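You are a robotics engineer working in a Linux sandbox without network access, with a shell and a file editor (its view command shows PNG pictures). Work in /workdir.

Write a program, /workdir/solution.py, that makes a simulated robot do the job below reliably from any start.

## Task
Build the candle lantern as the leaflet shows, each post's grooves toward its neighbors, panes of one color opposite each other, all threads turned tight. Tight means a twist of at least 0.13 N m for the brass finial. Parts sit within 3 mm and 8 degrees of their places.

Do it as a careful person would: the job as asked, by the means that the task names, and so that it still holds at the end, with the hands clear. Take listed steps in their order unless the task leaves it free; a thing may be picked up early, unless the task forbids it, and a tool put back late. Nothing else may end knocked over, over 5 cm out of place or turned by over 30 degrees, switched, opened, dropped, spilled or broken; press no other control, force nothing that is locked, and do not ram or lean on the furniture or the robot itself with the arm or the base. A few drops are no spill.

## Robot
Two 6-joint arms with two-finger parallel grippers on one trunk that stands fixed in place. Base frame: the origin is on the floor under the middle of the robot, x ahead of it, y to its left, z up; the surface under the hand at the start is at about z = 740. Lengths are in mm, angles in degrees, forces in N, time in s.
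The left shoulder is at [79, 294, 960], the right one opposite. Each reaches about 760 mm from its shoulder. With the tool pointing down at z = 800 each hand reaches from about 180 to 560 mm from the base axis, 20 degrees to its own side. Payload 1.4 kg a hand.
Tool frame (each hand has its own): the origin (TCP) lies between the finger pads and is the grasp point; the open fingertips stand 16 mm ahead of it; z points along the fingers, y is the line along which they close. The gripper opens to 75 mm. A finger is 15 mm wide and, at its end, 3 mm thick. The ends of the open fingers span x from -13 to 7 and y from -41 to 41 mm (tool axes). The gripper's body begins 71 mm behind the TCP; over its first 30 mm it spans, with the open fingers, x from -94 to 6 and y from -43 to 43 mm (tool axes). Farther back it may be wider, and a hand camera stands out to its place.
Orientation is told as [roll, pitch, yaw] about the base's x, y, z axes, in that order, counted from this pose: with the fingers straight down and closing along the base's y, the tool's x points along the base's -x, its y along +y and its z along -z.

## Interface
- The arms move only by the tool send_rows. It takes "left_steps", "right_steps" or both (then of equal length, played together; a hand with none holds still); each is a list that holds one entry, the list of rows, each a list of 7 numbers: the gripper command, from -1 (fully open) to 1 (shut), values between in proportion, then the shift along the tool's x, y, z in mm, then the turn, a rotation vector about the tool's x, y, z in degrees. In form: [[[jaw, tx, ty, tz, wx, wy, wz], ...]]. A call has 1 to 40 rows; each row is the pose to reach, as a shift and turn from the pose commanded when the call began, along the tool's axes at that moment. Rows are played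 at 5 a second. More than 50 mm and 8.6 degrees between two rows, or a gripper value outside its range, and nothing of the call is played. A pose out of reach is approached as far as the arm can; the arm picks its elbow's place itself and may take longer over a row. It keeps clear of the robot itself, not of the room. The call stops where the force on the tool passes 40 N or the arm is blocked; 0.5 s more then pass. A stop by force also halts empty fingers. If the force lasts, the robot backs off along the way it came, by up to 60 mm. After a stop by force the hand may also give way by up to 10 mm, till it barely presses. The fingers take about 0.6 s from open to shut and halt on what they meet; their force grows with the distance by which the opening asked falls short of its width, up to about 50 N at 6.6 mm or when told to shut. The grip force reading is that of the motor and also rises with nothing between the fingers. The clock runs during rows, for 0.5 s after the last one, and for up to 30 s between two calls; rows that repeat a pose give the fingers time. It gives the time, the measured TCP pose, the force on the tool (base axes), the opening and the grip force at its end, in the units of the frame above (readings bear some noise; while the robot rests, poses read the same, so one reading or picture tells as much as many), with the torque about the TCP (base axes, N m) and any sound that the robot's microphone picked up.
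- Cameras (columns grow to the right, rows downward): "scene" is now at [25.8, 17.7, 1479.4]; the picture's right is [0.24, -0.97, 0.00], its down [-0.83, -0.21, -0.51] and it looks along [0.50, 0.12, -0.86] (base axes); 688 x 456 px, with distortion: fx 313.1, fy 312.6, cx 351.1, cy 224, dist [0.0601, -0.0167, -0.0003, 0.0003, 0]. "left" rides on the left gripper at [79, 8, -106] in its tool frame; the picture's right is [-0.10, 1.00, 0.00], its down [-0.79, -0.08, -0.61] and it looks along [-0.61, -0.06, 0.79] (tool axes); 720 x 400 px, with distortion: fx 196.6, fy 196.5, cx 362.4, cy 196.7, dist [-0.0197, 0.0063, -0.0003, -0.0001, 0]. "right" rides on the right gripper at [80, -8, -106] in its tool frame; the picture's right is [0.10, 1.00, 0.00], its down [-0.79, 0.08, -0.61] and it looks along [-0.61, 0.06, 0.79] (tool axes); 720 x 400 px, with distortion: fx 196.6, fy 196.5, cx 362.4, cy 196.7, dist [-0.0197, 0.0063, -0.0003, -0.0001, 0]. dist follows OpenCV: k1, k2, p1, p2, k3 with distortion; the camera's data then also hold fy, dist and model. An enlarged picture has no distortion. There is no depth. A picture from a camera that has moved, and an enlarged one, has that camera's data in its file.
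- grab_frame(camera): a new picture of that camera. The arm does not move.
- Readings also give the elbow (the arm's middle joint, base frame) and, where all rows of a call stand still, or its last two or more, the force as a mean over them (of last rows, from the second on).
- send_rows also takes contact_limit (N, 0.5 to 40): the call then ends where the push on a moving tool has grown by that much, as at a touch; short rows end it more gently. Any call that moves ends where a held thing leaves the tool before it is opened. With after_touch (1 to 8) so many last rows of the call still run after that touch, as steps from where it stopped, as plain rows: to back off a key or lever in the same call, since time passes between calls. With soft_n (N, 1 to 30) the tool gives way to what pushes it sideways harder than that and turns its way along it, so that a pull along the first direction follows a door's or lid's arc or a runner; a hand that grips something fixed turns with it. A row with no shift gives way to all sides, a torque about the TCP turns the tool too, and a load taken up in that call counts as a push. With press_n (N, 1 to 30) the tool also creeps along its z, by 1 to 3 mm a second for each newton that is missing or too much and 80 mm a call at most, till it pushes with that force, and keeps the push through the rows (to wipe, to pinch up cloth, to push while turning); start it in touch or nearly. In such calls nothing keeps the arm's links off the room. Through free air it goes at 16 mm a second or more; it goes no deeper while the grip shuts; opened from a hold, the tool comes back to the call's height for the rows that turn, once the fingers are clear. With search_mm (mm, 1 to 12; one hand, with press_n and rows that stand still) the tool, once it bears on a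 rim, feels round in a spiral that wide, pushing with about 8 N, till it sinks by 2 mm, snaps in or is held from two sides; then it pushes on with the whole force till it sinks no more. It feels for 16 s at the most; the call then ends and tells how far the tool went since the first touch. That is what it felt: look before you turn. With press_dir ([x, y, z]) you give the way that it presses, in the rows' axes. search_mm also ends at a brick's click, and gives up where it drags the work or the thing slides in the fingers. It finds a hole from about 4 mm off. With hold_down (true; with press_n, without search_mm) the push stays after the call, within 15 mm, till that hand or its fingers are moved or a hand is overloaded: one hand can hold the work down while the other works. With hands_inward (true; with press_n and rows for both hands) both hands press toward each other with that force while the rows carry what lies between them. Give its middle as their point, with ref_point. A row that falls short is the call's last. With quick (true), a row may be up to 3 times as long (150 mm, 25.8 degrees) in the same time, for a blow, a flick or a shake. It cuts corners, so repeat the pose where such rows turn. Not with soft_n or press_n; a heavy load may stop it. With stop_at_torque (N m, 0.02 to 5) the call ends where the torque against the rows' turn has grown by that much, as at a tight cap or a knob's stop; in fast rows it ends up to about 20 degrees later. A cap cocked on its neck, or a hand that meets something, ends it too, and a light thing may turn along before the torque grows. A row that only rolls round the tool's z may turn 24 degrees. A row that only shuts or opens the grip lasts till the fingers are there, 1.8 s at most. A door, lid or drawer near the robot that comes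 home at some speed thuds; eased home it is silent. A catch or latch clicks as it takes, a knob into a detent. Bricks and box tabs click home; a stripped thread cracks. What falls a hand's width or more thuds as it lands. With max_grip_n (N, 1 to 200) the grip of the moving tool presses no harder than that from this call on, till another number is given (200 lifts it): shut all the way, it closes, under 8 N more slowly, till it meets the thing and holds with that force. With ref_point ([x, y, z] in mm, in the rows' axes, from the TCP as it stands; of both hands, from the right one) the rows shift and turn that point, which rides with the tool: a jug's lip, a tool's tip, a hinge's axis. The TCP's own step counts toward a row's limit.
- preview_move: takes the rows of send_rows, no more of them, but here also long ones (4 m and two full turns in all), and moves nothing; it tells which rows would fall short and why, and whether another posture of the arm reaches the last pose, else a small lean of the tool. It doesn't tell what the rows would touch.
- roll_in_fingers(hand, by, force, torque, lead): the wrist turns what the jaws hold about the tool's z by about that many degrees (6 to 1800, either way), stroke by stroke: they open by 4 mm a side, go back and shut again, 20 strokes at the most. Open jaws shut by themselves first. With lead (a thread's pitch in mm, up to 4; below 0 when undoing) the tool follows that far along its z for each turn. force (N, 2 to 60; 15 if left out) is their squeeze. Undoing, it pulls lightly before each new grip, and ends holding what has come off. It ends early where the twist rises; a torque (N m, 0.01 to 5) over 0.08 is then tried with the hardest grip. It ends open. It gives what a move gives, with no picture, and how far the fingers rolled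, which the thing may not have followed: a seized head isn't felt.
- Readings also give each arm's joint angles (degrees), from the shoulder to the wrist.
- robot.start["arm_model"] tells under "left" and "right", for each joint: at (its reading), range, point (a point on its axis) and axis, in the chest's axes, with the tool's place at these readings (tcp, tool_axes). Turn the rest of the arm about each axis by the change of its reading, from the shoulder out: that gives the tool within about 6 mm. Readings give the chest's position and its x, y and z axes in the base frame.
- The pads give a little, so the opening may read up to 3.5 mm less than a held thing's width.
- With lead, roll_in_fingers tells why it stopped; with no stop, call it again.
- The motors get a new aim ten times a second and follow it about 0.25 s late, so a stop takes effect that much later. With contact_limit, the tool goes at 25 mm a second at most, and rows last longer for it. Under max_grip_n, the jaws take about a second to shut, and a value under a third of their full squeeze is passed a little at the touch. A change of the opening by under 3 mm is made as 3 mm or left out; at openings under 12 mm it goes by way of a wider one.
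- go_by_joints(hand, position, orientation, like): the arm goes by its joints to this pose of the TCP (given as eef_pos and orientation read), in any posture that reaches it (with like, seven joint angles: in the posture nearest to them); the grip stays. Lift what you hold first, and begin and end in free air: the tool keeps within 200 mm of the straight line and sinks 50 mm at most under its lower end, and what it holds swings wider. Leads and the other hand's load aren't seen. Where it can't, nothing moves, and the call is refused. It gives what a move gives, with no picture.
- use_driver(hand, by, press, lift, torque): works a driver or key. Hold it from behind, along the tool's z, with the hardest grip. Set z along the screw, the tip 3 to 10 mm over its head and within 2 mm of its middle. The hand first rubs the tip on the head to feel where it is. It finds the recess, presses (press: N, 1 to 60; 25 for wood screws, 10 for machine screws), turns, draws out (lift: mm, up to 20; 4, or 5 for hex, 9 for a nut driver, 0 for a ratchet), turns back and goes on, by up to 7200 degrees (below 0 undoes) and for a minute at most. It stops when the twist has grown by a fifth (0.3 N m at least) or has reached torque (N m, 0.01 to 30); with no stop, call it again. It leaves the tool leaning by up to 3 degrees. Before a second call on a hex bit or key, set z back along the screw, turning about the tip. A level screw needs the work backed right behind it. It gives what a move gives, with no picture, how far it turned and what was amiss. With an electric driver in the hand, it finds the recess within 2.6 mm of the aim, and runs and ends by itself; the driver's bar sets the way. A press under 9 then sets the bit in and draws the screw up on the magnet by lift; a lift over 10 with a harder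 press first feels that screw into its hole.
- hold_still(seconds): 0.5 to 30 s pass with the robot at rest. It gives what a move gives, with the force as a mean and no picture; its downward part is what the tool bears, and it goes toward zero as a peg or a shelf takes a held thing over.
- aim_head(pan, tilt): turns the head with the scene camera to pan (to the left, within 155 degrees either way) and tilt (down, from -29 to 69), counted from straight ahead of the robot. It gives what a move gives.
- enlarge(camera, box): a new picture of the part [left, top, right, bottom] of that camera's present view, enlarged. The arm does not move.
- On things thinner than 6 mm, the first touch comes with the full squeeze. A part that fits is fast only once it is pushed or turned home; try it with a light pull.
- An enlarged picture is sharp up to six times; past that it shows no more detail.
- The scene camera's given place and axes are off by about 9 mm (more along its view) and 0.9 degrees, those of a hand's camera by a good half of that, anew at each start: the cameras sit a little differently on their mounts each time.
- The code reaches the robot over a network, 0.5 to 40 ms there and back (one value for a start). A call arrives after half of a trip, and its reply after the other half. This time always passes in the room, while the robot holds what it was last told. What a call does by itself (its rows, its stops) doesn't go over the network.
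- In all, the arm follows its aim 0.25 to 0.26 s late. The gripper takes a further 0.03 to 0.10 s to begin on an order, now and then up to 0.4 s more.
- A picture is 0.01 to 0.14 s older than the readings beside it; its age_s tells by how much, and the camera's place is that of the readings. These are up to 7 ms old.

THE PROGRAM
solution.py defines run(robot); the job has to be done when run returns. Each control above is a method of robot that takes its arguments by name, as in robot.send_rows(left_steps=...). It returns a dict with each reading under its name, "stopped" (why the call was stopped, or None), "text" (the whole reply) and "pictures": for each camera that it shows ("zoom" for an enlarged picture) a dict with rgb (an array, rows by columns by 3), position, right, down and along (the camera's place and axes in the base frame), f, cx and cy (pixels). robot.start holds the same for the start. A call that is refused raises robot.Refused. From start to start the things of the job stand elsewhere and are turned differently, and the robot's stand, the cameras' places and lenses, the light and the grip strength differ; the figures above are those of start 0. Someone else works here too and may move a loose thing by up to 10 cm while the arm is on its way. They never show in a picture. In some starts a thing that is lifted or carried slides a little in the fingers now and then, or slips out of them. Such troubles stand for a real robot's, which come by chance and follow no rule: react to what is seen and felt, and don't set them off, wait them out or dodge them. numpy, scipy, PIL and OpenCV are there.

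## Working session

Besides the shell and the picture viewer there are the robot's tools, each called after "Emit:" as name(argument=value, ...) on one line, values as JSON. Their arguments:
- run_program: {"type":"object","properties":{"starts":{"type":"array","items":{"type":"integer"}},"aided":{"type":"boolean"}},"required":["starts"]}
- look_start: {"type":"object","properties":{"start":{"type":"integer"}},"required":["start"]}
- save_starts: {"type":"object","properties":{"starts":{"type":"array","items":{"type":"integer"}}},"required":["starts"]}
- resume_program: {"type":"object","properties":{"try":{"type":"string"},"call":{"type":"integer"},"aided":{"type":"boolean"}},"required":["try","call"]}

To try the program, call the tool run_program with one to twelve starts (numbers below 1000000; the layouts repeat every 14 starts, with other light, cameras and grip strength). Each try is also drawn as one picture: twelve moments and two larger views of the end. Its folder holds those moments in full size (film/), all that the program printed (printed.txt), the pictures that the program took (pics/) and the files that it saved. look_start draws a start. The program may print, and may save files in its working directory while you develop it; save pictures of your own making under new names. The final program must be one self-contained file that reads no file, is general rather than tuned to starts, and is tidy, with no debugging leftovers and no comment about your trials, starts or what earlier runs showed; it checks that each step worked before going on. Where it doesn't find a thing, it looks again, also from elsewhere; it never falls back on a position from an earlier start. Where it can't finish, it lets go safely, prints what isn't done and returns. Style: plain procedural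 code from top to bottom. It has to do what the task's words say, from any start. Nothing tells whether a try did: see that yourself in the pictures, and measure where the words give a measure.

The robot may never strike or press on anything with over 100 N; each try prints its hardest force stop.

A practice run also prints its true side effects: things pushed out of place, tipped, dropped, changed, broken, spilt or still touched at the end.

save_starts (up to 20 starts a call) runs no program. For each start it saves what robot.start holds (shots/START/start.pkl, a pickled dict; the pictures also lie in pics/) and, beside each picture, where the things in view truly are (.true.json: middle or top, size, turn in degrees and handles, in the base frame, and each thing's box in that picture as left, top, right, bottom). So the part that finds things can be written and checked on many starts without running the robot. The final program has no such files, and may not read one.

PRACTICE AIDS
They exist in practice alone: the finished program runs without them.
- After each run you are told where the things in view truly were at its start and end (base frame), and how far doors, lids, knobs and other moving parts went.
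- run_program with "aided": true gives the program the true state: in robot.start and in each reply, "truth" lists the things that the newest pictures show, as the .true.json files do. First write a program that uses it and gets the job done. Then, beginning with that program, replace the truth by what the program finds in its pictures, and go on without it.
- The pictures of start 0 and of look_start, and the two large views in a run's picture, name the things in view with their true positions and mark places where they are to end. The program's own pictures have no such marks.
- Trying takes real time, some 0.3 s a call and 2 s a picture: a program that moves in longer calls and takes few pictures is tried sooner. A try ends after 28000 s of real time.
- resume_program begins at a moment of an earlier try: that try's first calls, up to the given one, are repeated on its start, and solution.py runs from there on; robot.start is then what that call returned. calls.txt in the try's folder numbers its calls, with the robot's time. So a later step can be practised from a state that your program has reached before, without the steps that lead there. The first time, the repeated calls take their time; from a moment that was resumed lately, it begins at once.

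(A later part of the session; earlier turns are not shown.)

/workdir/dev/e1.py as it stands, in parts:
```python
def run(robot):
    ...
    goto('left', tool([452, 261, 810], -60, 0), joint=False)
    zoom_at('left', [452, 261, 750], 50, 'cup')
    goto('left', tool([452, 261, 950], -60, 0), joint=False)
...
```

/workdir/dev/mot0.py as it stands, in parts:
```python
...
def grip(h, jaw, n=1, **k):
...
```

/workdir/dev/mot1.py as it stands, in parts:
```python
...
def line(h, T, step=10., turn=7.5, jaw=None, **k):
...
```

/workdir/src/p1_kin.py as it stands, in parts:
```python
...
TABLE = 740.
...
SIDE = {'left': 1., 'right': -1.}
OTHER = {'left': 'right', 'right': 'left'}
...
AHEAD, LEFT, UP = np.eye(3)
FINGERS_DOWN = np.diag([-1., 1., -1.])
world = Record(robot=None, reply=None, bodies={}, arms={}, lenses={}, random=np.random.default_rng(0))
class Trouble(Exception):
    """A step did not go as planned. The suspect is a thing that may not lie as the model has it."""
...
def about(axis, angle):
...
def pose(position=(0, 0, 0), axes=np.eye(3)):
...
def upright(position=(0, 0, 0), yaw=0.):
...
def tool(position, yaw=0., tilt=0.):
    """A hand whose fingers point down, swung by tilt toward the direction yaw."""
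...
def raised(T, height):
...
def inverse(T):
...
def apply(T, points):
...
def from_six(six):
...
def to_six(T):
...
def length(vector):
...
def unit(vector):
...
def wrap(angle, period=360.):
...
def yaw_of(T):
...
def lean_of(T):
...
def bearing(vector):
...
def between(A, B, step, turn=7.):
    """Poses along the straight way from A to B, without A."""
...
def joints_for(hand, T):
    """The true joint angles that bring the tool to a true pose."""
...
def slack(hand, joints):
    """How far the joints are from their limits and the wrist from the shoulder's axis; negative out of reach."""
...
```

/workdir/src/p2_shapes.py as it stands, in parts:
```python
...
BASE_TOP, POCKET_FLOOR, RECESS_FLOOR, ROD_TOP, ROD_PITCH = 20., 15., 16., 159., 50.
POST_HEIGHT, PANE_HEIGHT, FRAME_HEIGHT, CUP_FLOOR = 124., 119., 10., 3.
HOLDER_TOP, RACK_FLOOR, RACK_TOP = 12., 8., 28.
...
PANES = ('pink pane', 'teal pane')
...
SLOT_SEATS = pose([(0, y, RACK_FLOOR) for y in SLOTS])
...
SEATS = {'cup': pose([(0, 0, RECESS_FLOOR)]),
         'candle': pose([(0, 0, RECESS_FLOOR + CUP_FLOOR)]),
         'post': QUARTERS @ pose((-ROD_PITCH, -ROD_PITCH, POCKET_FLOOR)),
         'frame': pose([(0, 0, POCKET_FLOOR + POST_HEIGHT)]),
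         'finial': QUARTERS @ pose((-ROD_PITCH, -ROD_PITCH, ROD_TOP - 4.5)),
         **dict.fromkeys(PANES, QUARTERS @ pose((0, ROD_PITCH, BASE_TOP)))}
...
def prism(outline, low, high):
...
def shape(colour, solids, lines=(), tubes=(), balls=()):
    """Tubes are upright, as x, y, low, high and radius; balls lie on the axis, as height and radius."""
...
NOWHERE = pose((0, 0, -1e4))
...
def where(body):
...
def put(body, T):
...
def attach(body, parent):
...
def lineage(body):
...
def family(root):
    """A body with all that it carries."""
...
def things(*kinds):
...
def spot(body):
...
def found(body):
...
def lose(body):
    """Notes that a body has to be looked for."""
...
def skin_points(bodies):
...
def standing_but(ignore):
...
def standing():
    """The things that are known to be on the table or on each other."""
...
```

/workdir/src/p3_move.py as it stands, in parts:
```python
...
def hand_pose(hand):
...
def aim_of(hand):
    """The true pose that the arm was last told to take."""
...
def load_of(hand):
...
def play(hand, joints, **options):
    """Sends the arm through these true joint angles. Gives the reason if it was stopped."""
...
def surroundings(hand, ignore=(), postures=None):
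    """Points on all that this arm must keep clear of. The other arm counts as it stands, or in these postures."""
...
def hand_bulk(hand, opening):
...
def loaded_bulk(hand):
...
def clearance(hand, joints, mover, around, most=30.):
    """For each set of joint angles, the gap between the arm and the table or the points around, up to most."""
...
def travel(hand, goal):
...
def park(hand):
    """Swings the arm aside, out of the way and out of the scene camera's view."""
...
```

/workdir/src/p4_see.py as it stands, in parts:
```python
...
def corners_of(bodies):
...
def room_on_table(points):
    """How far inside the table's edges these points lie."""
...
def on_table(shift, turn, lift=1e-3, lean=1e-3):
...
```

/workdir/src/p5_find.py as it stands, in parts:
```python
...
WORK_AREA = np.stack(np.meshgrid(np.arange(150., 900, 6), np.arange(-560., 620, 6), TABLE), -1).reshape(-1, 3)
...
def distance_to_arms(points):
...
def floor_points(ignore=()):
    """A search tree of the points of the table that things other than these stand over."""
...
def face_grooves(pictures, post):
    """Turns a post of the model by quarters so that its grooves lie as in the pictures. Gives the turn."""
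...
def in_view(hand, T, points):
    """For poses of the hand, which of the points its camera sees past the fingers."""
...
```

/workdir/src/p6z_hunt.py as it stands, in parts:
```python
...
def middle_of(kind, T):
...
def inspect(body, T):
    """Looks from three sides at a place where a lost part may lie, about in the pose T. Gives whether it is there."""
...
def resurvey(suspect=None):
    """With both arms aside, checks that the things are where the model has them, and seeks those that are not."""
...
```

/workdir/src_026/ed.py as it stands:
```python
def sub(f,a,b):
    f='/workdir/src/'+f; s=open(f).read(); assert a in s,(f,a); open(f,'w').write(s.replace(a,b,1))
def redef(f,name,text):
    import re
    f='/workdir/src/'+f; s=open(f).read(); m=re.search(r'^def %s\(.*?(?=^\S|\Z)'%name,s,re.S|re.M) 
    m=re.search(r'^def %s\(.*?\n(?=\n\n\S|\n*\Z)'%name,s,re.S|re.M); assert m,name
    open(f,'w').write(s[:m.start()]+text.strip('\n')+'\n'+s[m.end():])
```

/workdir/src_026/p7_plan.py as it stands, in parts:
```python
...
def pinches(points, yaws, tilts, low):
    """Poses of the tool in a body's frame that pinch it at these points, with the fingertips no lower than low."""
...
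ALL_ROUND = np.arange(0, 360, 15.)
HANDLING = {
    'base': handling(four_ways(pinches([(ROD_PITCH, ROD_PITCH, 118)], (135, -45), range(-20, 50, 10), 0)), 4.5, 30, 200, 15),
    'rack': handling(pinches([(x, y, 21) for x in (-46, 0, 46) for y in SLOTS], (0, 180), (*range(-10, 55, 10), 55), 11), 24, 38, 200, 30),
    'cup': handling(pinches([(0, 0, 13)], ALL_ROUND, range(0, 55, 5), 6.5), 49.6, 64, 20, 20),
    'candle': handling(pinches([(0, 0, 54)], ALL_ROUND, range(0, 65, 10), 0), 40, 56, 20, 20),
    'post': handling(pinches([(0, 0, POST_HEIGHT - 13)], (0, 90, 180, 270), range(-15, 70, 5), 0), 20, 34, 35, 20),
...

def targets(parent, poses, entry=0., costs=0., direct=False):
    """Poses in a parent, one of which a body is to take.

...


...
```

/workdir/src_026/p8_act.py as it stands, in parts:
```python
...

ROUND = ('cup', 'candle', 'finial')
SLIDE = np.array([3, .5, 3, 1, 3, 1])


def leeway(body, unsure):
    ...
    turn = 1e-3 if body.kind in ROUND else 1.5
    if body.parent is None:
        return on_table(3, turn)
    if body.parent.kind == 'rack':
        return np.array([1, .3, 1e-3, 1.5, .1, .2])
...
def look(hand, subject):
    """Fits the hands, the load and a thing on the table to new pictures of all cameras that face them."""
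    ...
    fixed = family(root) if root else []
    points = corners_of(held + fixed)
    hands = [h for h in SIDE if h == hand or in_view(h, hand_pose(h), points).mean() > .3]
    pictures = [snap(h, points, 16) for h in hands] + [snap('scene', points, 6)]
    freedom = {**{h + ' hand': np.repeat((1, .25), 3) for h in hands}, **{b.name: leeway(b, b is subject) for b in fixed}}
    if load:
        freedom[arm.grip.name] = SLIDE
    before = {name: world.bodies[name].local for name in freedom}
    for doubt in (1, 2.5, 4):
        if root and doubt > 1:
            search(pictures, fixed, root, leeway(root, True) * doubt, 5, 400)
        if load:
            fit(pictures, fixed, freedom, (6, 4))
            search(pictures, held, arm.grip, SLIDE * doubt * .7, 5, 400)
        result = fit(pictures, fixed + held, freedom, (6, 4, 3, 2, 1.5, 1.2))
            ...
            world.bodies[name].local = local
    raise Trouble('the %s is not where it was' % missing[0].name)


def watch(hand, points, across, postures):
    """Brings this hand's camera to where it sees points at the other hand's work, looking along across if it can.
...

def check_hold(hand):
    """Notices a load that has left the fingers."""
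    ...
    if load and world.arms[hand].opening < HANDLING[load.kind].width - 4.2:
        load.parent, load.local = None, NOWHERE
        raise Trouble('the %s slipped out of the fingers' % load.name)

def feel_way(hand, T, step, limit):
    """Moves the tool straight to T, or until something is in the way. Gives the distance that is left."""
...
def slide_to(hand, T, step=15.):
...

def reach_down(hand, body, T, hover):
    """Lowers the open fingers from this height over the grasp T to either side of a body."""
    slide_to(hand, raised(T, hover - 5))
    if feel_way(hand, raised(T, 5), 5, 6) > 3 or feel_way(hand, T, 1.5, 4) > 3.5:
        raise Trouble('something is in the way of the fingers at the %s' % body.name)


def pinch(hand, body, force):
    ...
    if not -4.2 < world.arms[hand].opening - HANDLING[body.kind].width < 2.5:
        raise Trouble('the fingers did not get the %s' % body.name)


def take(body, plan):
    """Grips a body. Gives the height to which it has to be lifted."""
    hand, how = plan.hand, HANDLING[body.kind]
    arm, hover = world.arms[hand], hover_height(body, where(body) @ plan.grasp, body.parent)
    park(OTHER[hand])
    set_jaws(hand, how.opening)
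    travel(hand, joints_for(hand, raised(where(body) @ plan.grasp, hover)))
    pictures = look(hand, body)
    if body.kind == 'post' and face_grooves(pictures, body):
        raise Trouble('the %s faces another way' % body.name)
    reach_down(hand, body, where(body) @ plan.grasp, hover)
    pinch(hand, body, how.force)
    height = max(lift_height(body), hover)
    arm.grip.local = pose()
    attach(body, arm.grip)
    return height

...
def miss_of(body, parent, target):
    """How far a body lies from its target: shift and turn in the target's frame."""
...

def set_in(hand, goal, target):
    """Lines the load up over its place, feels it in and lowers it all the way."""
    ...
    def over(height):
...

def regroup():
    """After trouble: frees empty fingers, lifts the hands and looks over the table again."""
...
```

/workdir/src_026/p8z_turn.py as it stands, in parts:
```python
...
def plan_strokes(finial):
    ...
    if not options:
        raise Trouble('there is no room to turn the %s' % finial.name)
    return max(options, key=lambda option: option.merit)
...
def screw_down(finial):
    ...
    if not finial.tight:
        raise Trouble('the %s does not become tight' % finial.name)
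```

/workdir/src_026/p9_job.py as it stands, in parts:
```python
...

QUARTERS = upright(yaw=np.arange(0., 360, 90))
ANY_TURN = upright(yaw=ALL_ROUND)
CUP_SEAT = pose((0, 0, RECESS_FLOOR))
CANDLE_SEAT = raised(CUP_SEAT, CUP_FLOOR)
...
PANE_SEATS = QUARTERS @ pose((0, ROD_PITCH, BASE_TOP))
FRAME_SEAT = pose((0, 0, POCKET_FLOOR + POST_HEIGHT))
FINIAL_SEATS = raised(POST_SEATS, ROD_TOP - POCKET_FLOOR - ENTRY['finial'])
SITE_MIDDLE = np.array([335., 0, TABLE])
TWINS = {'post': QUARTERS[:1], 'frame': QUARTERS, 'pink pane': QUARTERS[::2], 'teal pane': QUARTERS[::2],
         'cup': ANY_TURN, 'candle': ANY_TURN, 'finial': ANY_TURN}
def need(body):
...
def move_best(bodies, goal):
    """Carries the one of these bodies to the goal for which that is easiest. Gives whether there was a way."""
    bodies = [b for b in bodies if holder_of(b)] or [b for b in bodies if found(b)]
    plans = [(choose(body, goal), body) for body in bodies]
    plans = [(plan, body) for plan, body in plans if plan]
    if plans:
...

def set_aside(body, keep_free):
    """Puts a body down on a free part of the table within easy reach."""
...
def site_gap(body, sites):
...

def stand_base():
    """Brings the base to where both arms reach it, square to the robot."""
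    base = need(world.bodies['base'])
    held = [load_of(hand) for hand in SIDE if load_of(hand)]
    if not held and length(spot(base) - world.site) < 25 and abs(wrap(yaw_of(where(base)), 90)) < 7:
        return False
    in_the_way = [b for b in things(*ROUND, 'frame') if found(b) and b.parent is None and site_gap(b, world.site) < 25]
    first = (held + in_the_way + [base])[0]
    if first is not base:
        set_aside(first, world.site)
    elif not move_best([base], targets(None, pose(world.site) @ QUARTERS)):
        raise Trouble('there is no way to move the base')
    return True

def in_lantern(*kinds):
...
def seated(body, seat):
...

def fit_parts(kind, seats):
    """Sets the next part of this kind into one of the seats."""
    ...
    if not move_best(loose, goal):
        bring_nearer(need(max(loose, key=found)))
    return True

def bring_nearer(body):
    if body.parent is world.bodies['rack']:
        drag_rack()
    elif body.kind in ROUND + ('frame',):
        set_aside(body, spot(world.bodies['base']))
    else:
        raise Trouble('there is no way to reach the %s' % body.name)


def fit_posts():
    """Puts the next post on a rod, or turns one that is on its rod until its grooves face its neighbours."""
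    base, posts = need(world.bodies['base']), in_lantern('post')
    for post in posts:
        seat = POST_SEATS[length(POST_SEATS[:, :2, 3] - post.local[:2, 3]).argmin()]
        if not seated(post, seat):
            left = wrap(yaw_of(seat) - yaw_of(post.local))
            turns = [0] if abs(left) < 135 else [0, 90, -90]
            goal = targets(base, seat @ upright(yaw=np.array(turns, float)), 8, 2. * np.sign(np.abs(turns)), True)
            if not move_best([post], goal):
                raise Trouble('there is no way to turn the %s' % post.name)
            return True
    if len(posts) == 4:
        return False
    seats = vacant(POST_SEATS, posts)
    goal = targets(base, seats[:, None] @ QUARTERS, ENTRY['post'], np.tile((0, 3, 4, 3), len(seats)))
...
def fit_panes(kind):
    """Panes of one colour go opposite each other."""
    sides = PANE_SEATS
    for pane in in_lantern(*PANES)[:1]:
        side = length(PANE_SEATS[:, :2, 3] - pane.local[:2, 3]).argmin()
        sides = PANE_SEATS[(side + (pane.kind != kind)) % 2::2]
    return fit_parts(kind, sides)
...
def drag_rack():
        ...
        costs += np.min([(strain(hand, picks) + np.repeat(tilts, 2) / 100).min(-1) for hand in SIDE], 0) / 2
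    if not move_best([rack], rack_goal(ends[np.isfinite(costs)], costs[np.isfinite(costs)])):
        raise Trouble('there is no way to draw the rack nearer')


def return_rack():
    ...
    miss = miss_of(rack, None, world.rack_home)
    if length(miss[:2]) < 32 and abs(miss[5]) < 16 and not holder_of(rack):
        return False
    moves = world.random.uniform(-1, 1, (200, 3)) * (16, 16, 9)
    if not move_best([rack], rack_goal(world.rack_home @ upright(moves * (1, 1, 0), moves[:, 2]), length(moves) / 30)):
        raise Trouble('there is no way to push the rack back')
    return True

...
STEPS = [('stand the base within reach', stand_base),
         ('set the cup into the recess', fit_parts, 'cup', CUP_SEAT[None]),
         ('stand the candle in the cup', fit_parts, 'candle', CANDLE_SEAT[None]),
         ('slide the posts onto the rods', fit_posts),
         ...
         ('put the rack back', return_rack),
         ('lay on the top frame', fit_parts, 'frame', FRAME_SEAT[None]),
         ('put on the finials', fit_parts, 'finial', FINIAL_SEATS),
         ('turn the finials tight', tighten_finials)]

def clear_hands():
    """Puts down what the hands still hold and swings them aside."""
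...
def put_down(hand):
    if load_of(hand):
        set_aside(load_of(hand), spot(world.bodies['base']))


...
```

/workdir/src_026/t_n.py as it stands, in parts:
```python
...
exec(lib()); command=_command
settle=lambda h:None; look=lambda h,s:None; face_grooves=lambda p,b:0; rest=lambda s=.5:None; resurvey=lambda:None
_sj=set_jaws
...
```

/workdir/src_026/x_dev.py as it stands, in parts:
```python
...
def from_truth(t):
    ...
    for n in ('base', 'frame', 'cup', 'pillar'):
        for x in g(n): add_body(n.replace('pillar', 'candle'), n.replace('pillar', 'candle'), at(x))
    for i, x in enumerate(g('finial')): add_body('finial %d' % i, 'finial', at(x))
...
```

```bash
cd /workdir/src; cat > /tmp/a3.py <<'P'
import sys; sys.path.insert(0, '/workdir/src')
from ed import *
s = open('/workdir/src/p7_plan.py').read()
i = s.index('def targets(')
s = s[:i].rstrip('\n') + '''


def grips_all_round(points, yaws, tilts):
    """Poses of the tool in a body's frame that pinch it at these points, with the ends of the fingers or deeper."""
    return np.concatenate([tool(point, yaw, np.asarray(tilts, float)) @ pose((0, 0, -depth))
                           for point in points for yaw in yaws for depth in (8, 12)])


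def righting(grasps, twins, leans):
    """How a fallen part may be gripped, which turns of it look alike, and at which leans it may be set down."""
    return Record(grasps=grasps, twins=np.array(twins), leans=np.array(leans, float))


ANY_TURN = upright(yaw=ALL_ROUND)
RIGHTING = {
    'cup': righting(grips_all_round([(0, 0, 8), (0, 0, 11)], [0], range(-180, 180, 5)), ANY_TURN, (20, 40, 90)),
    'candle': righting(grips_all_round([(0, 0, z) for z in (20, 34, 52)], [0], range(-180, 180, 10)), ANY_TURN, (12, 90)),
    'finial': righting(grips_all_round([(0, 0, 6), (0, 0, 8.5)], [0], range(-180, 180, 5)), ANY_TURN, (15, 30, 90)),
    'post': righting(grips_all_round([(0, 0, z) for z in (70, 90, 110)], range(0, 360, 90), range(-100, 101, 10)), [pose(), FLIPS['post']], (90,)),
    'frame': righting(grips_all_round([(x, 54, 5) for x in (-20, 0, 20)], (0, 180), range(-60, 61, 10)), [*QUARTERS, *QUARTERS @ FLIPS['frame']], (20,)),
}
for kind in PANES:
    RIGHTING[kind] = righting(pinches([(x, 0, PANE_HEIGHT - 12) for x in (-32, -16, 0, 16, 32)], (0, 180), range(-60, 71, 10), 0),
                              [pose(), FLIPS[kind]], ())
ENTRY = {'cup': BASE_TOP - RECESS_FLOOR, 'candle': 18 - CUP_FLOOR, 'post': ROD_TOP - POCKET_FLOOR, 'finial': 4.5,
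         'frame': ROD_TOP - POCKET_FLOOR - POST_HEIGHT, **dict.fromkeys(PANES, PANE_HEIGHT)}


def targets(parent, poses, entry=0., costs=0., direct=False):
    """Poses in a parent, one of which a body is to take.

    It has to be lowered the last entry mm. Direct: it is not carried there, but lifted by entry and moved straight.
    """
    poses = np.asarray(poses)
    return Record(parent=parent, poses=poses.reshape(-1, 4, 4), entry=entry, costs=(np.zeros(poses.shape[:-2]) + costs).ravel(), direct=direct)


def in_room(parent, local):
    return local if parent is None else where(parent) @ local


def holder_of(body):
    return next((hand for hand in SIDE if load_of(hand) is body), None)


def grasp_of(hand):
    return inverse(where(load_of(hand))) @ hand_pose(hand)


def host_of(body):
    """What a body sits in, or the base if it has fallen on that."""
    base = world.bodies['base']
    on_base = body.fallen and np.abs(middle_of(body.kind, inverse(where(base)) @ where(body))[:2]).max() < 70
    return base if on_base else body.parent


def top_of(parent):
    return corners_of(family(lineage(parent)[-1]))[:, 2].max() if parent else TABLE


def hover_height(body, T, parent):
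    """How far over the grasp T the open hand is clear of a body and of what it stands in."""
    own = 20 if body.fallen else body.shape.box[:, 2].max() - HANDLING[body.kind].grasps[:, 2, 3].min()
    return np.maximum(top_of(parent) - T[..., 2, 3], own) + 30


def approach_height(body, T, grasp, parent):
    """How far over its place T a carried body, and the open hand after it, are clear of all that belongs to the parent."""
    return np.maximum(top_of(parent) - T[..., 2, 3] + 14, hover_height(body, T @ grasp, parent))


def lift_height(body):
    """How far a body has to rise until it is free."""
    own, others = skin_points([body]), skin_points(standing_but(family(body)))
    near = others[cKDTree(own[:, :2]).query(others[:, :2], distance_upper_bound=9)[0] < 9]
    return max(near[:, 2].max(initial=0) - own[:, 2].min() + 12, 36)


def withdrawn(T, distance):
    """The tool moved back from T as nearly upward as the fingers allow, which is square to the line on which they close."""
    return pose(np.asarray(distance, float)[..., None] * unit(UP - T[..., 2, 1:2] * T[..., :3, 1])) @ T


def column(T, height):
    """Poses on the tool's way from T back by this distance."""
    return withdrawn(T[..., None, :, :], np.asarray(height, float)[..., None] * np.array([0, .1, .25, .45, .7, 1]))


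def strain(hand, paths):
    """A cost for paths that come near the arm's limits, infinite beyond them."""
    least = slack(hand, joints_for(hand, paths)).min(-1)
    return np.where(least > 4, (np.maximum(24 - least, 0) / 12) ** 2, np.inf)


def over_table(mover, T):
    return (T[..., 2, :3] @ mover.corners.T).min(-1) + T[..., 2, 3] > TABLE + 1


def choose(body, goal):
    """The best hand, grasp and target for a body; None if there is no way."""
    held, how, start = holder_of(body), HANDLING[body.kind], where(body)
    ends, best = in_room(goal.parent, goal.poses), None
    twins, grasps = pose()[None], grasp_of(held)[None] if held else how.grasps
    if body.fallen and not held:
        twins, grasps = RIGHTING[body.kind].twins, RIGHTING[body.kind].grasps
    picks, lift = start @ twins[:, None] @ grasps, 0 if goal.direct else lift_height(body)
    hovers = hover_height(body, picks, None if held else host_of(body))

    def drop_paths(grasp, ends):
        if not goal.direct:
            return column(ends @ grasp, approach_height(body, ends, grasp, goal.parent))
        ways = start @ from_six(to_six(inverse(start) @ ends)[:, None] * np.linspace(0, 1, 7)[:, None])
        return np.concatenate([column(ends @ grasp, hover_height(body, ends @ grasp, goal.parent)), raised(ways, goal.entry) @ grasp], 1)

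    for hand in [held] if held else SIDE:
        mover, known = hand_bulk(hand, how.opening), {}
        before, after = surroundings(hand, [], []), surroundings(hand, family(body), [])

        def tightness(path, around):
            key = (path[[0, -1]].round(2) + 0.).tobytes()
            if key not in known:
                gap = clearance(hand, joints_for(hand, path), mover, around, 12).min()
                known[key] = (12 - gap) ** 2 / 40 if gap > 1 else np.inf
            return known[key]

        pick_costs = np.abs(lean_of(picks @ FINGERS_DOWN) - how.tilt) / 40
        if not held:
            free = over_table(mover, picks)
            paths = np.concatenate([column(picks[free], hovers[free]), raised(picks[free], np.maximum(hovers[free], lift))[:, None]], 1)
            pick_costs[free] += strain(hand, paths)
            pick_costs[~free] = np.inf
        drop_costs = np.full((len(grasps), len(ends)), np.inf)
        for g in np.flatnonzero(np.isfinite(pick_costs).any(0)):
            free = over_table(mover, ends @ grasps[g])
            if free.any():
                drop_costs[g, free] = strain(hand, drop_paths(grasps[g], ends[free])) + goal.costs[free]
        least = pick_costs + drop_costs.min(1, initial=np.inf)
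        for t, g in zip(*np.unravel_index(np.argsort(least, axis=None), least.shape)):
            if least[t, g] >= (best.cost if best else np.inf) or len(known) > 1500:
                break
            pick_cost = pick_costs[t, g] + (0 if held else tightness(column(picks[t, g], hovers[t, g]), before))
            for k in np.argsort(drop_costs[g])[:60 if held else 16]:
                limit = best.cost if best else np.inf
                if pick_cost + drop_costs[g, k] >= limit:
                    break
                cost = pick_cost + drop_costs[g, k] + tightness(drop_paths(grasps[g], ends[[k]])[0], after)
                if cost < limit:
                    best = Record(hand=hand, twin=twins[t], grasp=grasps[g], target=goal.poses[k], cost=cost)
    return best


'''
open('/workdir/src/p7_plan.py', 'w').write(s)

f = 'p8_act.py'
sub(f, '''ROUND = ('cup', 'candle', 'finial')
SLIDE = np.array([3, .5, 3, 1, 3, 1])
''', '''# How far a load may have slid in the fingers: across them, toward a finger and downward, and its turns about these ways.
SLIDE = np.array([1, .6, 3, 1, 2, 1])
''')
sub(f, '''    if body.parent is None:
        return on_table(3, turn)
''', '''    if body.fallen:
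        return np.repeat((1.5, 2), 3)
    if body.parent is None:
        return on_table(3, turn)
''')
sub(f, '''    points = corners_of(held + fixed)
    hands = [h for h in SIDE if h == hand or in_view(h, hand_pose(h), points).mean() > .3]
''', '''    points = corners_of(held + fixed)
    hands = [h for h in SIDE if h == hand or in_view(h, hand_pose(h), skin_points(held + fixed)).mean() > .08]
''')
sub(f, '''    if load:
        freedom[arm.grip.name] = SLIDE
''', '''    if load:
        T = where(load)
        put(arm.grip, upright(hand_pose(hand)[:3, 3], bearing(hand_pose(hand)[:3, 1]) - 90))
        put(load, T)
        freedom[arm.grip.name] = SLIDE
''')
sub(f, "SLIDE * doubt * .7, 5, 400)", "SLIDE * doubt * (.7 if doubt > 1 else (.4, .5, 1, .5, .7, .5)), 5, 400)".replace("(.7 if doubt > 1 else (.4, .5, 1, .5, .7, .5))", "(.5, .6, .9, .6, .8, .6)"))
sub(f, "raise Trouble('the %s is not where it was' % missing[0].name)", "raise Trouble('the %s is not where it was' % missing[0].name, missing[0])")
s = open('/workdir/src/' + f).read()
i, j = s.index('def watch('), s.index('def check_hold(')
open('/workdir/src/' + f, 'w').write(s[:i] + s[j:])
sub(f, "        load.parent, load.local = None, NOWHERE\n", "        lose(load)\n")
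redef(f, 'reach_down', '''
def reach_down(hand, body, T, hover):
    """Lowers the open fingers from this height over the grasp T to either side of a body."""
    slide_to(hand, withdrawn(T, hover - 5))
    if feel_way(hand, withdrawn(T, 5), 5, 6) > 3 or feel_way(hand, T, 1.5, 4) > 3.5:
        raise Trouble('something is in the way of the fingers at the %s' % body.name, body)
''')
sub(f, "'the fingers did not get the %s' % body.name)", "'the fingers did not get the %s' % body.name, body)")
redef(f, 'take', '''
def take(body, plan):
    """Grips a body. Gives the height to which it has to be lifted."""
    hand, how, body.local = plan.hand, HANDLING[body.kind], body.local @ plan.twin
    hover = hover_height(body, where(body) @ plan.grasp, host_of(body))
    park(OTHER[hand])
    set_jaws(hand, how.opening)
    travel(hand, joints_for(hand, withdrawn(where(body) @ plan.grasp, hover)))
    pictures = look(hand, body)
    if body.kind == 'post' and not body.fallen and face_grooves(pictures, body):
        raise Trouble('the %s faces another way' % body.name)
    reach_down(hand, body, where(body) @ plan.grasp, hover)
    pinch(hand, body, how.force)
    attach(body, world.arms[hand].grip)
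    return max(lift_height(body), hover)
''')
redef(f, 'let_go', '''
def release(hand, parent):
    body = load_of(hand)
    set_jaws(hand, HANDLING[body.kind].opening, 2)
    attach(body, parent)
    body.fallen = body.fallen and parent is None
    if parent is None and not body.fallen:
        body.local = upright((*spot(body)[:2], TABLE), yaw_of(where(body)))
''')
s = open('/workdir/src/' + f).read()
i = s.index('def set_in(')
s = s[:i] + '''def over(hand, goal, target, height):
    """The pose of the hand in which its load is this high over its target."""
    return raised(in_room(goal.parent, target), height) @ grasp_of(hand)


def line_up(hand, goal, target):
    """Brings the load to just above its place, until the pictures show it in line."""
    body = load_of(hand)
    for _ in range(4):
        slide_to(hand, over(hand, goal, target, max(miss_of(body, goal.parent, target)[2] - 1, goal.entry + 5)), 5)
        feel_way(hand, over(hand, goal, target, goal.entry + 5), 4, 4)
        look(hand, goal.parent)
        if length(miss_of(body, goal.parent, target)[:2]) < 1:
            break


def lead_in(hand, goal, target, hover):
    """With the other hand watching, lines the load up with its place and feels it in."""
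    body, path = load_of(hand), over(hand, goal, target, np.linspace(0, hover, 4))
    mouth = apply(raised(in_room(goal.parent, target), goal.entry - 20), prism(body.shape.box[:4, :2] * .5, 0, 50))
    watch(OTHER[hand], mouth, path[0, :3, 1], joints_for(hand, path))
    look(hand, goal.parent)
    if hover > goal.entry + 40:
        slide_to(hand, over(hand, goal, target, hover - 4), 5)
        feel_way(hand, over(hand, goal, target, goal.entry + 14), 8, 6)
        look(hand, goal.parent)
    for attempt in range(8):
        line_up(hand, goal, target)
        aside = pose(np.append(world.random.normal(0, .25 * min(attempt, 4), 2), 0))
        feel_way(hand, aside @ over(hand, goal, target, goal.entry + 2.5), 3, 3)
        feel_way(hand, aside @ over(hand, goal, target, max(goal.entry - 8, -1)), 1.5, 3)
        look(hand, goal.parent)
        miss = miss_of(body, goal.parent, target)
        if miss[2] < goal.entry - 2.2 and length(miss[:2]) < 3:
            return
        slide_to(hand, raised(aim_of(hand), 6), 5)
    raise Trouble('the %s does not go in' % body.name)


def seat(hand, goal, target):
    """Lowers the load until it stands. Where it sticks on the way, it is eased and set straight."""
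    body = load_of(hand)
    for _ in range(4):
        height = miss_of(body, goal.parent, target)[2]
        if height < 12 or feel_way(hand, over(hand, goal, target, 10), 5, 8) < 5 or goal.parent is None:
            feel_way(hand, over(hand, goal, target, -2.5), 1.5, 4)
            return
        slide_to(hand, raised(aim_of(hand), 3), 3)
        look(hand, goal.parent)
        slide_to(hand, over(hand, goal, target, miss_of(body, goal.parent, target)[2]), 3)
    raise Trouble('the %s sticks' % body.name)


def shift_directly(hand, goal, target):
    """Lifts the load a little, if at all, and moves it straight to its place."""
    start, grasp = where(load_of(hand)), grasp_of(hand)
    end = in_room(goal.parent, target)
    way = np.concatenate([between(start, raised(start, goal.entry), 3), raised(between(start, end, 8, 5), goal.entry)])
    stopped = play(hand, joints_for(hand, way @ grasp))
    check_hold(hand)
    if stopped:
        raise Trouble('the %s arm was stopped: %s' % (hand, stopped))
    if goal.entry:
        look(hand, goal.parent)
        seat(hand, goal, target)


def carry(body, goal, plan):
    """Takes a body, unless it is in a hand already, brings it to its target and looks at the result."""
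    hand, target, arm, height = plan.hand, plan.target, world.arms[plan.hand], 0
    arm.goal = goal
    if not holder_of(body):
        arm.tries, height = 0, take(body, plan)
    if goal.direct:
        shift_directly(hand, goal, target)
    else:
        slide_to(hand, raised(aim_of(hand), height), 6)
        hover = approach_height(body, in_room(goal.parent, target), grasp_of(hand), goal.parent)
        travel(hand, joints_for(hand, over(hand, goal, target, hover)))
        if goal.entry:
            lead_in(hand, goal, target, hover)
        seat(hand, goal, target)
    release(hand, goal.parent)
    slide_to(hand, withdrawn(aim_of(hand), hover_height(body, hand_pose(hand), goal.parent)), 10)
    if not body.fallen:
        look(hand, body)
        return
    lose(body)
    if not inspect(body, body.last):
        raise Trouble('the %s is not where it was set down' % body.name)


def way_out(hand):
    """Joint angles that lift the hand straight up until it and its load are free, and whether the arm reaches so far."""
    load, heights = load_of(hand), np.arange(1, 220, 6.)
    least = max(lift_height(load) if load else 0, TABLE + 150 - hand_pose(hand)[2, 3])
    joints = joints_for(hand, raised(hand_pose(hand), heights))
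    joints = joints[:np.append(slack(hand, joints) < -4, True).argmax()]
    if len(joints) == 0:
        return joints, True
    gaps = clearance(hand, joints, loaded_bulk(hand), surroundings(hand), 14)
    merits = np.minimum(gaps, 14) + np.minimum(heights[:len(joints)], least) / 10
    return joints[:merits.argmax() + 1], gaps[merits.argmax()] > 3


def back_out(hand):
    """Frees the hand. A load that it cannot lift clear is left where it is; that one is given back."""
    arm, load = world.arms[hand], load_of(hand)
    joints, free = way_out(hand)
    left = load if load and (arm.goal.direct or not free) else None
    if left:
        release(hand, arm.goal.parent)
        joints, _ = way_out(hand)
    elif not load and arm.jaw > .99:
        set_jaws(hand, min(arm.opening + 16, 75), 2)
    if len(joints) > 1:
        play(hand, joints, contact_limit=15)
    return left


def regroup(suspect):
    """After trouble: frees and lifts the hands and looks over the table again."""
    for hand in SIDE:
        try:
            check_hold(hand)
        except Trouble as trouble:
            print(trouble)
        suspect = back_out(hand) or suspect
    resurvey(suspect)


'''
open('/workdir/src/' + f, 'w').write(s)
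sub('p8z_turn.py', "'the %s does not become tight' % finial.name)", "'the %s does not become tight' % finial.name, finial)")
sub('p8z_turn.py', "'there is no room to turn the %s' % finial.name)", "'there is no room to turn the %s' % finial.name, finial)")

f = 'p9_job.py'
s = open('/workdir/src/' + f).read()
i, j = s.index('QUARTERS = '), s.index('SITE_MIDDLE = ')
open('/workdir/src/' + f, 'w').write(s[:i] + s[j:])
sub(f, '''    bodies = [b for b in bodies if holder_of(b)] or [b for b in bodies if found(b)]
    plans = [(choose(body, goal), body) for body in bodies]
''', '''    plans = [(choose(need(body), goal), body) for body in bodies]
''')
redef(f, 'set_aside', '''
def free_places(body):
    """Some free places on the table within easy reach, clear of the lantern's site, and their costs."""
    radius = body.shape.radius
    places = WORK_AREA[(room_on_table(WORK_AREA) > radius + 25) & (np.abs(distance_to_arms(WORK_AREA) - 370) < 130)]
    places = places[(np.abs(places - world.site)[:, :2].max(1) > 115 + radius) & (np.abs(places[:, 1]) < 470) & (places[:, 0] > 230)]
    room = floor_points([body]).query(places[:, :2])[0] - radius
    costs = length(places - spot(body)) / 300 + np.maximum(70 - room, 0) / 20 + (np.abs(places[:, 1]) < 130) * (places[:, 0] > world.site[0])
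    costs[room < 12] = np.inf
    best = []
    while len(best) < 10 and np.isfinite(costs).any():
        best.append((*places[costs.argmin()], costs.min()))
        costs[length(places - best[-1][:3]) < 40] = np.inf
    best = np.reshape(best, (-1, 4))
    return best[:, :3], best[:, 3]


def set_aside(body):
    """Stands a body on a free part of the table, or a pane in the rack. Gives whether there was a way.

    A fallen part may be let go at a lean from which it rights itself, or else be laid on its side for another grip.
    """
    if body.kind in PANES:
        rack = need(world.bodies['rack'])
        return move_best([body], targets(rack, vacant(SLOT_SEATS, family(rack)[1:])[:, None] @ QUARTERS[::2], RACK_TOP - RACK_FLOOR))
    places, costs = free_places(body)
    leans = RIGHTING[body.kind].leans if body.fallen else ()
    ways = (LEFT, -LEFT) if body.kind in ROUND else (LEFT, -LEFT, AHEAD, -AHEAD)
    attitudes = np.array([np.eye(3)] + [about(way, lean) for lean in leans for way in ways])
    turns = about(UP, yaw_of(where(body)) + ALL_ROUND[::2])[:, None] @ attitudes
    poses = pose(places[:, None, None], turns) @ pose(-body.shape.middle)
    poses = raised(poses, TABLE - (poses[..., 2, :3] @ np.vstack(body.shape.solids).T).min(-1) - poses[..., 2, 3])
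    outward = unit((places - [min(map(shoulder, SIDE), key=lambda s: length(s - p)) for p in places]) * (1, 1, 0))
    awkward = np.maximum((poses[..., :3, 2] * outward[:, None, None]).sum(-1), 0)
    return len(places) and move_best([body], targets(None, poses, costs=costs[:, None, None] + lean_of(poses) / 15 + 2 * awkward * (lean_of(poses) > 60)))


def insist(done, text, *bodies):
    if not done:
        raise Trouble('there is no way to ' + text % tuple(b.name for b in bodies), *bodies[:1])
''')
redef(f, 'stand_base', '''
def stand_base():
    """Brings the base to where both arms reach it, square to the robot."""
    base = need(world.bodies['base'])
    if length(spot(base) - world.site) < 25 and abs(wrap(yaw_of(where(base)), 90)) < 7:
        return False
    for body in things(*ROUND, 'frame'):
        if found(body) and body.parent is None and site_gap(body, world.site) < 25:
            insist(set_aside(body), 'set the %s aside', body)
            return True
    insist(move_best([base], targets(None, pose(world.site) @ QUARTERS)), 'move the %s', base)
    return True
''')
redef(f, 'fit_parts', '''
def fit_parts(kind, seats=None):
    """Sets the next part of this kind into one of the seats."""
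    base, seats = need(world.bodies['base']), SEATS[kind] if seats is None else seats
    right = [b for b in in_lantern(kind) if any(seated(b, seat) for seat in seats)]
    if len(right) == len(things(kind)):
        return False
    loose = [need(b) for b in things(kind) if not any(b is r for r in right)]
    loose = [b for b in loose if b.parent is base or b.fallen] or loose
    if not move_best(loose, targets(base, vacant(seats, right)[:, None] @ TWINS[kind], ENTRY[kind])):
        bring_nearer(loose[0])
    return True
''')
redef(f, 'bring_nearer', '''
def bring_nearer(body):
    if body.parent is world.bodies['rack']:
        drag_rack()
    else:
        insist(set_aside(body), 'reach the %s', body)
''')
redef(f, 'fit_posts', '''
def fit_posts():
    """Puts the next post on a rod, or turns one that is on its rod until its grooves face its neighbours."""
    base, posts = need(world.bodies['base']), in_lantern('post')
    for post in posts:
        seat = SEATS['post'][length(SEATS['post'][:, :2, 3] - post.local[:2, 3]).argmin()]
        if not seated(post, seat):
            turns = np.array([0.] if abs(wrap(yaw_of(seat) - yaw_of(post.local))) < 135 else [0., 90, -90])
            insist(move_best([post], targets(base, seat @ upright(yaw=turns), 8, 2. * (turns != 0), True)), 'turn the %s', post)
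            return True
    loose = [need(b) for b in things('post') if b.parent is not base]
    if loose and not move_best(loose, targets(base, vacant(SEATS['post'], posts)[:, None] @ QUARTERS, ENTRY['post'], (0, 3, 4, 3))):
        bring_nearer(loose[0])
    return bool(loose)
''')
sub(f, "    sides = PANE_SEATS\n", "    sides = SEATS[kind]\n")
sub(f, "length(PANE_SEATS[:, :2, 3] - pane", "length(sides[:, :2, 3] - pane")
sub(f, "sides = PANE_SEATS[(side", "sides = sides[(side")
sub(f, '''    if not move_best([rack], rack_goal(ends[np.isfinite(costs)], costs[np.isfinite(costs)])):
        raise Trouble('there is no way to draw the rack nearer')
''', '''    insist(move_best([rack], rack_goal(ends[np.isfinite(costs)], costs[np.isfinite(costs)])), 'draw the %s nearer', rack)
''')
sub(f, " < 16 and not holder_of(rack):", " < 16:")
sub(f, '''    if not move_best([rack], rack_goal(world.rack_home @ upright(moves * (1, 1, 0), moves[:, 2]), length(moves) / 30)):
        raise Trouble('there is no way to push the rack back')
''', '''    ends = world.rack_home @ upright(moves * (1, 1, 0), moves[:, 2])
    insist(move_best([rack], rack_goal(ends, length(moves) / 30)), 'push the %s back', rack)
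''')
sub(f, ", 'cup', CUP_SEAT[None])", ", 'cup')"); sub(f, ", 'candle', CANDLE_SEAT[None])", ", 'candle')"); sub(f, ", 'frame', FRAME_SEAT[None])", ", 'frame')"); sub(f, ", 'finial', FINIAL_SEATS)", ", 'finial')")
sub(f, '''def clear_hands():''', '''def finish_carrying():
    """Brings a load that is still in a hand to its goal. One that keeps giving trouble is set down and inspected."""
    for hand, arm in world.arms.items():
        load = load_of(hand)
        if load:
            arm.tries += 1
            if arm.tries > 2 or not move_best([load], arm.goal):
                load.fallen = load.kind in RESTING
                insist(set_aside(load), 'set the %s down', load)
            return True
    return False


def tidy_up():
    """Stands a fallen part up again. Panes are picked up when their turn comes."""
    return any(set_aside(body) for body in standing() if body.fallen and body.kind not in PANES)


def persist(step, *arguments):
    """Repeats a step until it has nothing left to do. A step gives True when it has acted."""
    troubles, suspects = 0, []
    for _ in range(50):
        try:
            if suspects:
                regroup(suspects.pop())
            if not (finish_carrying() or tidy_up() or step(*arguments)):
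                return
        except Trouble as trouble:
            troubles, suspects = troubles + 1, [trouble.suspect]
            if troubles > 11:
                raise
            print('Trying again:', trouble)
    raise Trouble('the step does not come to an end')


def clear_hands():''')
sub(f, "        set_aside(load_of(hand), spot(world.bodies['base']))\n", "        set_aside(load_of(hand))\n")
P
python3 /tmp/a3.py; sed -i 's/^settle=lambda h:None; look=lambda h,s:None; face_grooves=lambda p,b:0; rest=lambda s=.5:None; resurvey=lambda:None/settle=lambda h:None; look=lambda h,s:None; face_grooves=lambda p,b:0; rest=lambda s=.5:None; resurvey=lambda s=None:None/; s/^def regroup(): /def regroup(s): /' t_n.py; ls /tmp/s36.pkl; nproc; (for a in "0 1 2 3" "4 5 6 7" "8 9 10" "11 12 13"; do python3 t_n.py $a & done; wait) 2>&1 | cut -c1-420
```

```text
/tmp/s36.pkl
2
Traceback (most recent call last):
  File "/workdir/src/t_n.py", line 28, in <module>
    for _,step,*a in STEPS: persist(step,*a)
                            ~~~~~~~^^^^^^^^^
  File "/tmp/lib.py", line 2486, in persist
    if not (finish_carrying() or tidy_up() or step(*arguments)):
                                              ~~~~^^^^^^^^^^^^
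  File "/tmp/lib.py", line 2329, in stand_base
    insist(set_aside(body), 'set the %s aside', body)
           ~~~~~~~~~^^^^^^
  File "/tmp/lib.py", line 2295, in set_aside
    return len(places) and move_best([body], targets(None, poses, costs=costs[:, None, None] + lean_of(poses) / 15 + 2 * awkward * (lean_of(poses) > 60)))
                           ~~~~~~~~~^^^^^^^^^^^^^^^^^^^^^^^^^^^^^^^^^^^^^^^^^^^^^^^^^^^^^^^^^^^^^^^^^^^^^^^^^^^^^^^^^^^^^^^^^^^^^^^^^^^^^^^^^^^^^^^^^^^^^^
  File "/tmp/lib.py", line 2249, in move_best
    plans = [(choose(need(body), goal), body) for body in bodies]
              ~~~~~~^^^^^^^^^^^^^^^^^^
  File "/tmp/lib.py", line 1863, in choose
    pick_costs = np.abs(lean_of(picks @ FINGERS_DOWN) - how.tilt) / 40
                                ~~~~~~^~~~~~~~~~~~~~
ValueError: matmul: Input operand 1 has a mismatch in its core dimension 0, with gufunc signature (n?,k),(k,m?)->(n?,m?) (size 3 is different from 4)
Traceback (most recent call last):
  File "/workdir/src/t_n.py", line 28, in <module>
    for _,step,*a in STEPS: persist(step,*a)
                            ~~~~~~~^^^^^^^^^
  File "/tmp/lib.py", line 2486, in persist
    if not (finish_carrying() or tidy_up() or step(*arguments)):
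                                              ~~~~^^^^^^^^^^^^
  File "/tmp/lib.py", line 2329, in stand_base
    insist(set_aside(body), 'set the %s aside', body)
           ~~~~~~~~~^^^^^^
  File "/tmp/lib.py", line 2295, in set_aside
    return len(places) and move_best([body], targets(None, poses, costs=costs[:, None, None] + lean_of(poses) / 15 + 2 * awkward * (lean_of(poses) > 60)))
                           ~~~~~~~~~^^^^^^^^^^^^^^^^^^^^^^^^^^^^^^^^^^^^^^^^^^^^^^^^^^^^^^^^^^^^^^^^^^^^^^^^^^^^^^^^^^^^^^^^^^^^^^^^^^^^^^^^^^^^^^^^^^^^^^
  File "/tmp/lib.py", line 2249, in move_best
    plans = [(choose(need(body), goal), body) for body in bodies]
              ~~~~~~^^^^^^^^^^^^^^^^^^
  File "/tmp/lib.py", line 1863, in choose
    pick_costs = np.abs(lean_of(picks @ FINGERS_DOWN) - how.tilt) / 40
                                ~~~~~~^~~~~~~~~~~~~~
ValueError: matmul: Input operand 1 has a mismatch in its core dimension 0, with gufunc signature (n?,k),(k,m?)->(n?,m?) (size 3 is different from 4)
Traceback (most recent call last):
  File "/workdir/src/t_n.py", line 28, in <module>
    for _,step,*a in STEPS: persist(step,*a)
                            ~~~~~~~^^^^^^^^^
  File "/tmp/lib.py", line 2486, in persist
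    if not (finish_carrying() or tidy_up() or step(*arguments)):
                                              ~~~~^^^^^^^^^^^^
  File "/tmp/lib.py", line 2329, in stand_base
    insist(set_aside(body), 'set the %s aside', body)
           ~~~~~~~~~^^^^^^
  File "/tmp/lib.py", line 2295, in set_aside
    return len(places) and move_best([body], targets(None, poses, costs=costs[:, None, None] + lean_of(poses) / 15 + 2 * awkward * (lean_of(poses) > 60)))
                           ~~~~~~~~~^^^^^^^^^^^^^^^^^^^^^^^^^^^^^^^^^^^^^^^^^^^^^^^^^^^^^^^^^^^^^^^^^^^^^^^^^^^^^^^^^^^^^^^^^^^^^^^^^^^^^^^^^^^^^^^^^^^^^^
  File "/tmp/lib.py", line 2249, in move_best
    plans = [(choose(need(body), goal), body) for body in bodies]
              ~~~~~~^^^^^^^^^^^^^^^^^^
  File "/tmp/lib.py", line 1863, in choose
    pick_costs = np.abs(lean_of(picks @ FINGERS_DOWN) - how.tilt) / 40
                                ~~~~~~^~~~~~~~~~~~~~
ValueError: matmul: Input operand 1 has a mismatch in its core dimension 0, with gufunc signature (n?,k),(k,m?)->(n?,m?) (size 3 is different from 4)
Traceback (most recent call last):
  File "/workdir/src/t_n.py", line 28, in <module>
    for _,step,*a in STEPS: persist(step,*a)
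                            ~~~~~~~^^^^^^^^^
  File "/tmp/lib.py", line 2486, in persist
    if not (finish_carrying() or tidy_up() or step(*arguments)):
                                              ~~~~^^^^^^^^^^^^
  File "/tmp/lib.py", line 2329, in stand_base
    insist(set_aside(body), 'set the %s aside', body)
           ~~~~~~~~~^^^^^^
  File "/tmp/lib.py", line 2295, in set_aside
    return len(places) and move_best([body], targets(None, poses, costs=costs[:, None, None] + lean_of(poses) / 15 + 2 * awkward * (lean_of(poses) > 60)))
                           ~~~~~~~~~^^^^^^^^^^^^^^^^^^^^^^^^^^^^^^^^^^^^^^^^^^^^^^^^^^^^^^^^^^^^^^^^^^^^^^^^^^^^^^^^^^^^^^^^^^^^^^^^^^^^^^^^^^^^^^^^^^^^^^
  File "/tmp/lib.py", line 2249, in move_best
    plans = [(choose(need(body), goal), body) for body in bodies]
              ~~~~~~^^^^^^^^^^^^^^^^^^
  File "/tmp/lib.py", line 1863, in choose
    pick_costs = np.abs(lean_of(picks @ FINGERS_DOWN) - how.tilt) / 40
                                ~~~~~~^~~~~~~~~~~~~~
ValueError: matmul: Input operand 1 has a mismatch in its core dimension 0, with gufunc signature (n?,k),(k,m?)->(n?,m?) (size 3 is different from 4)
```

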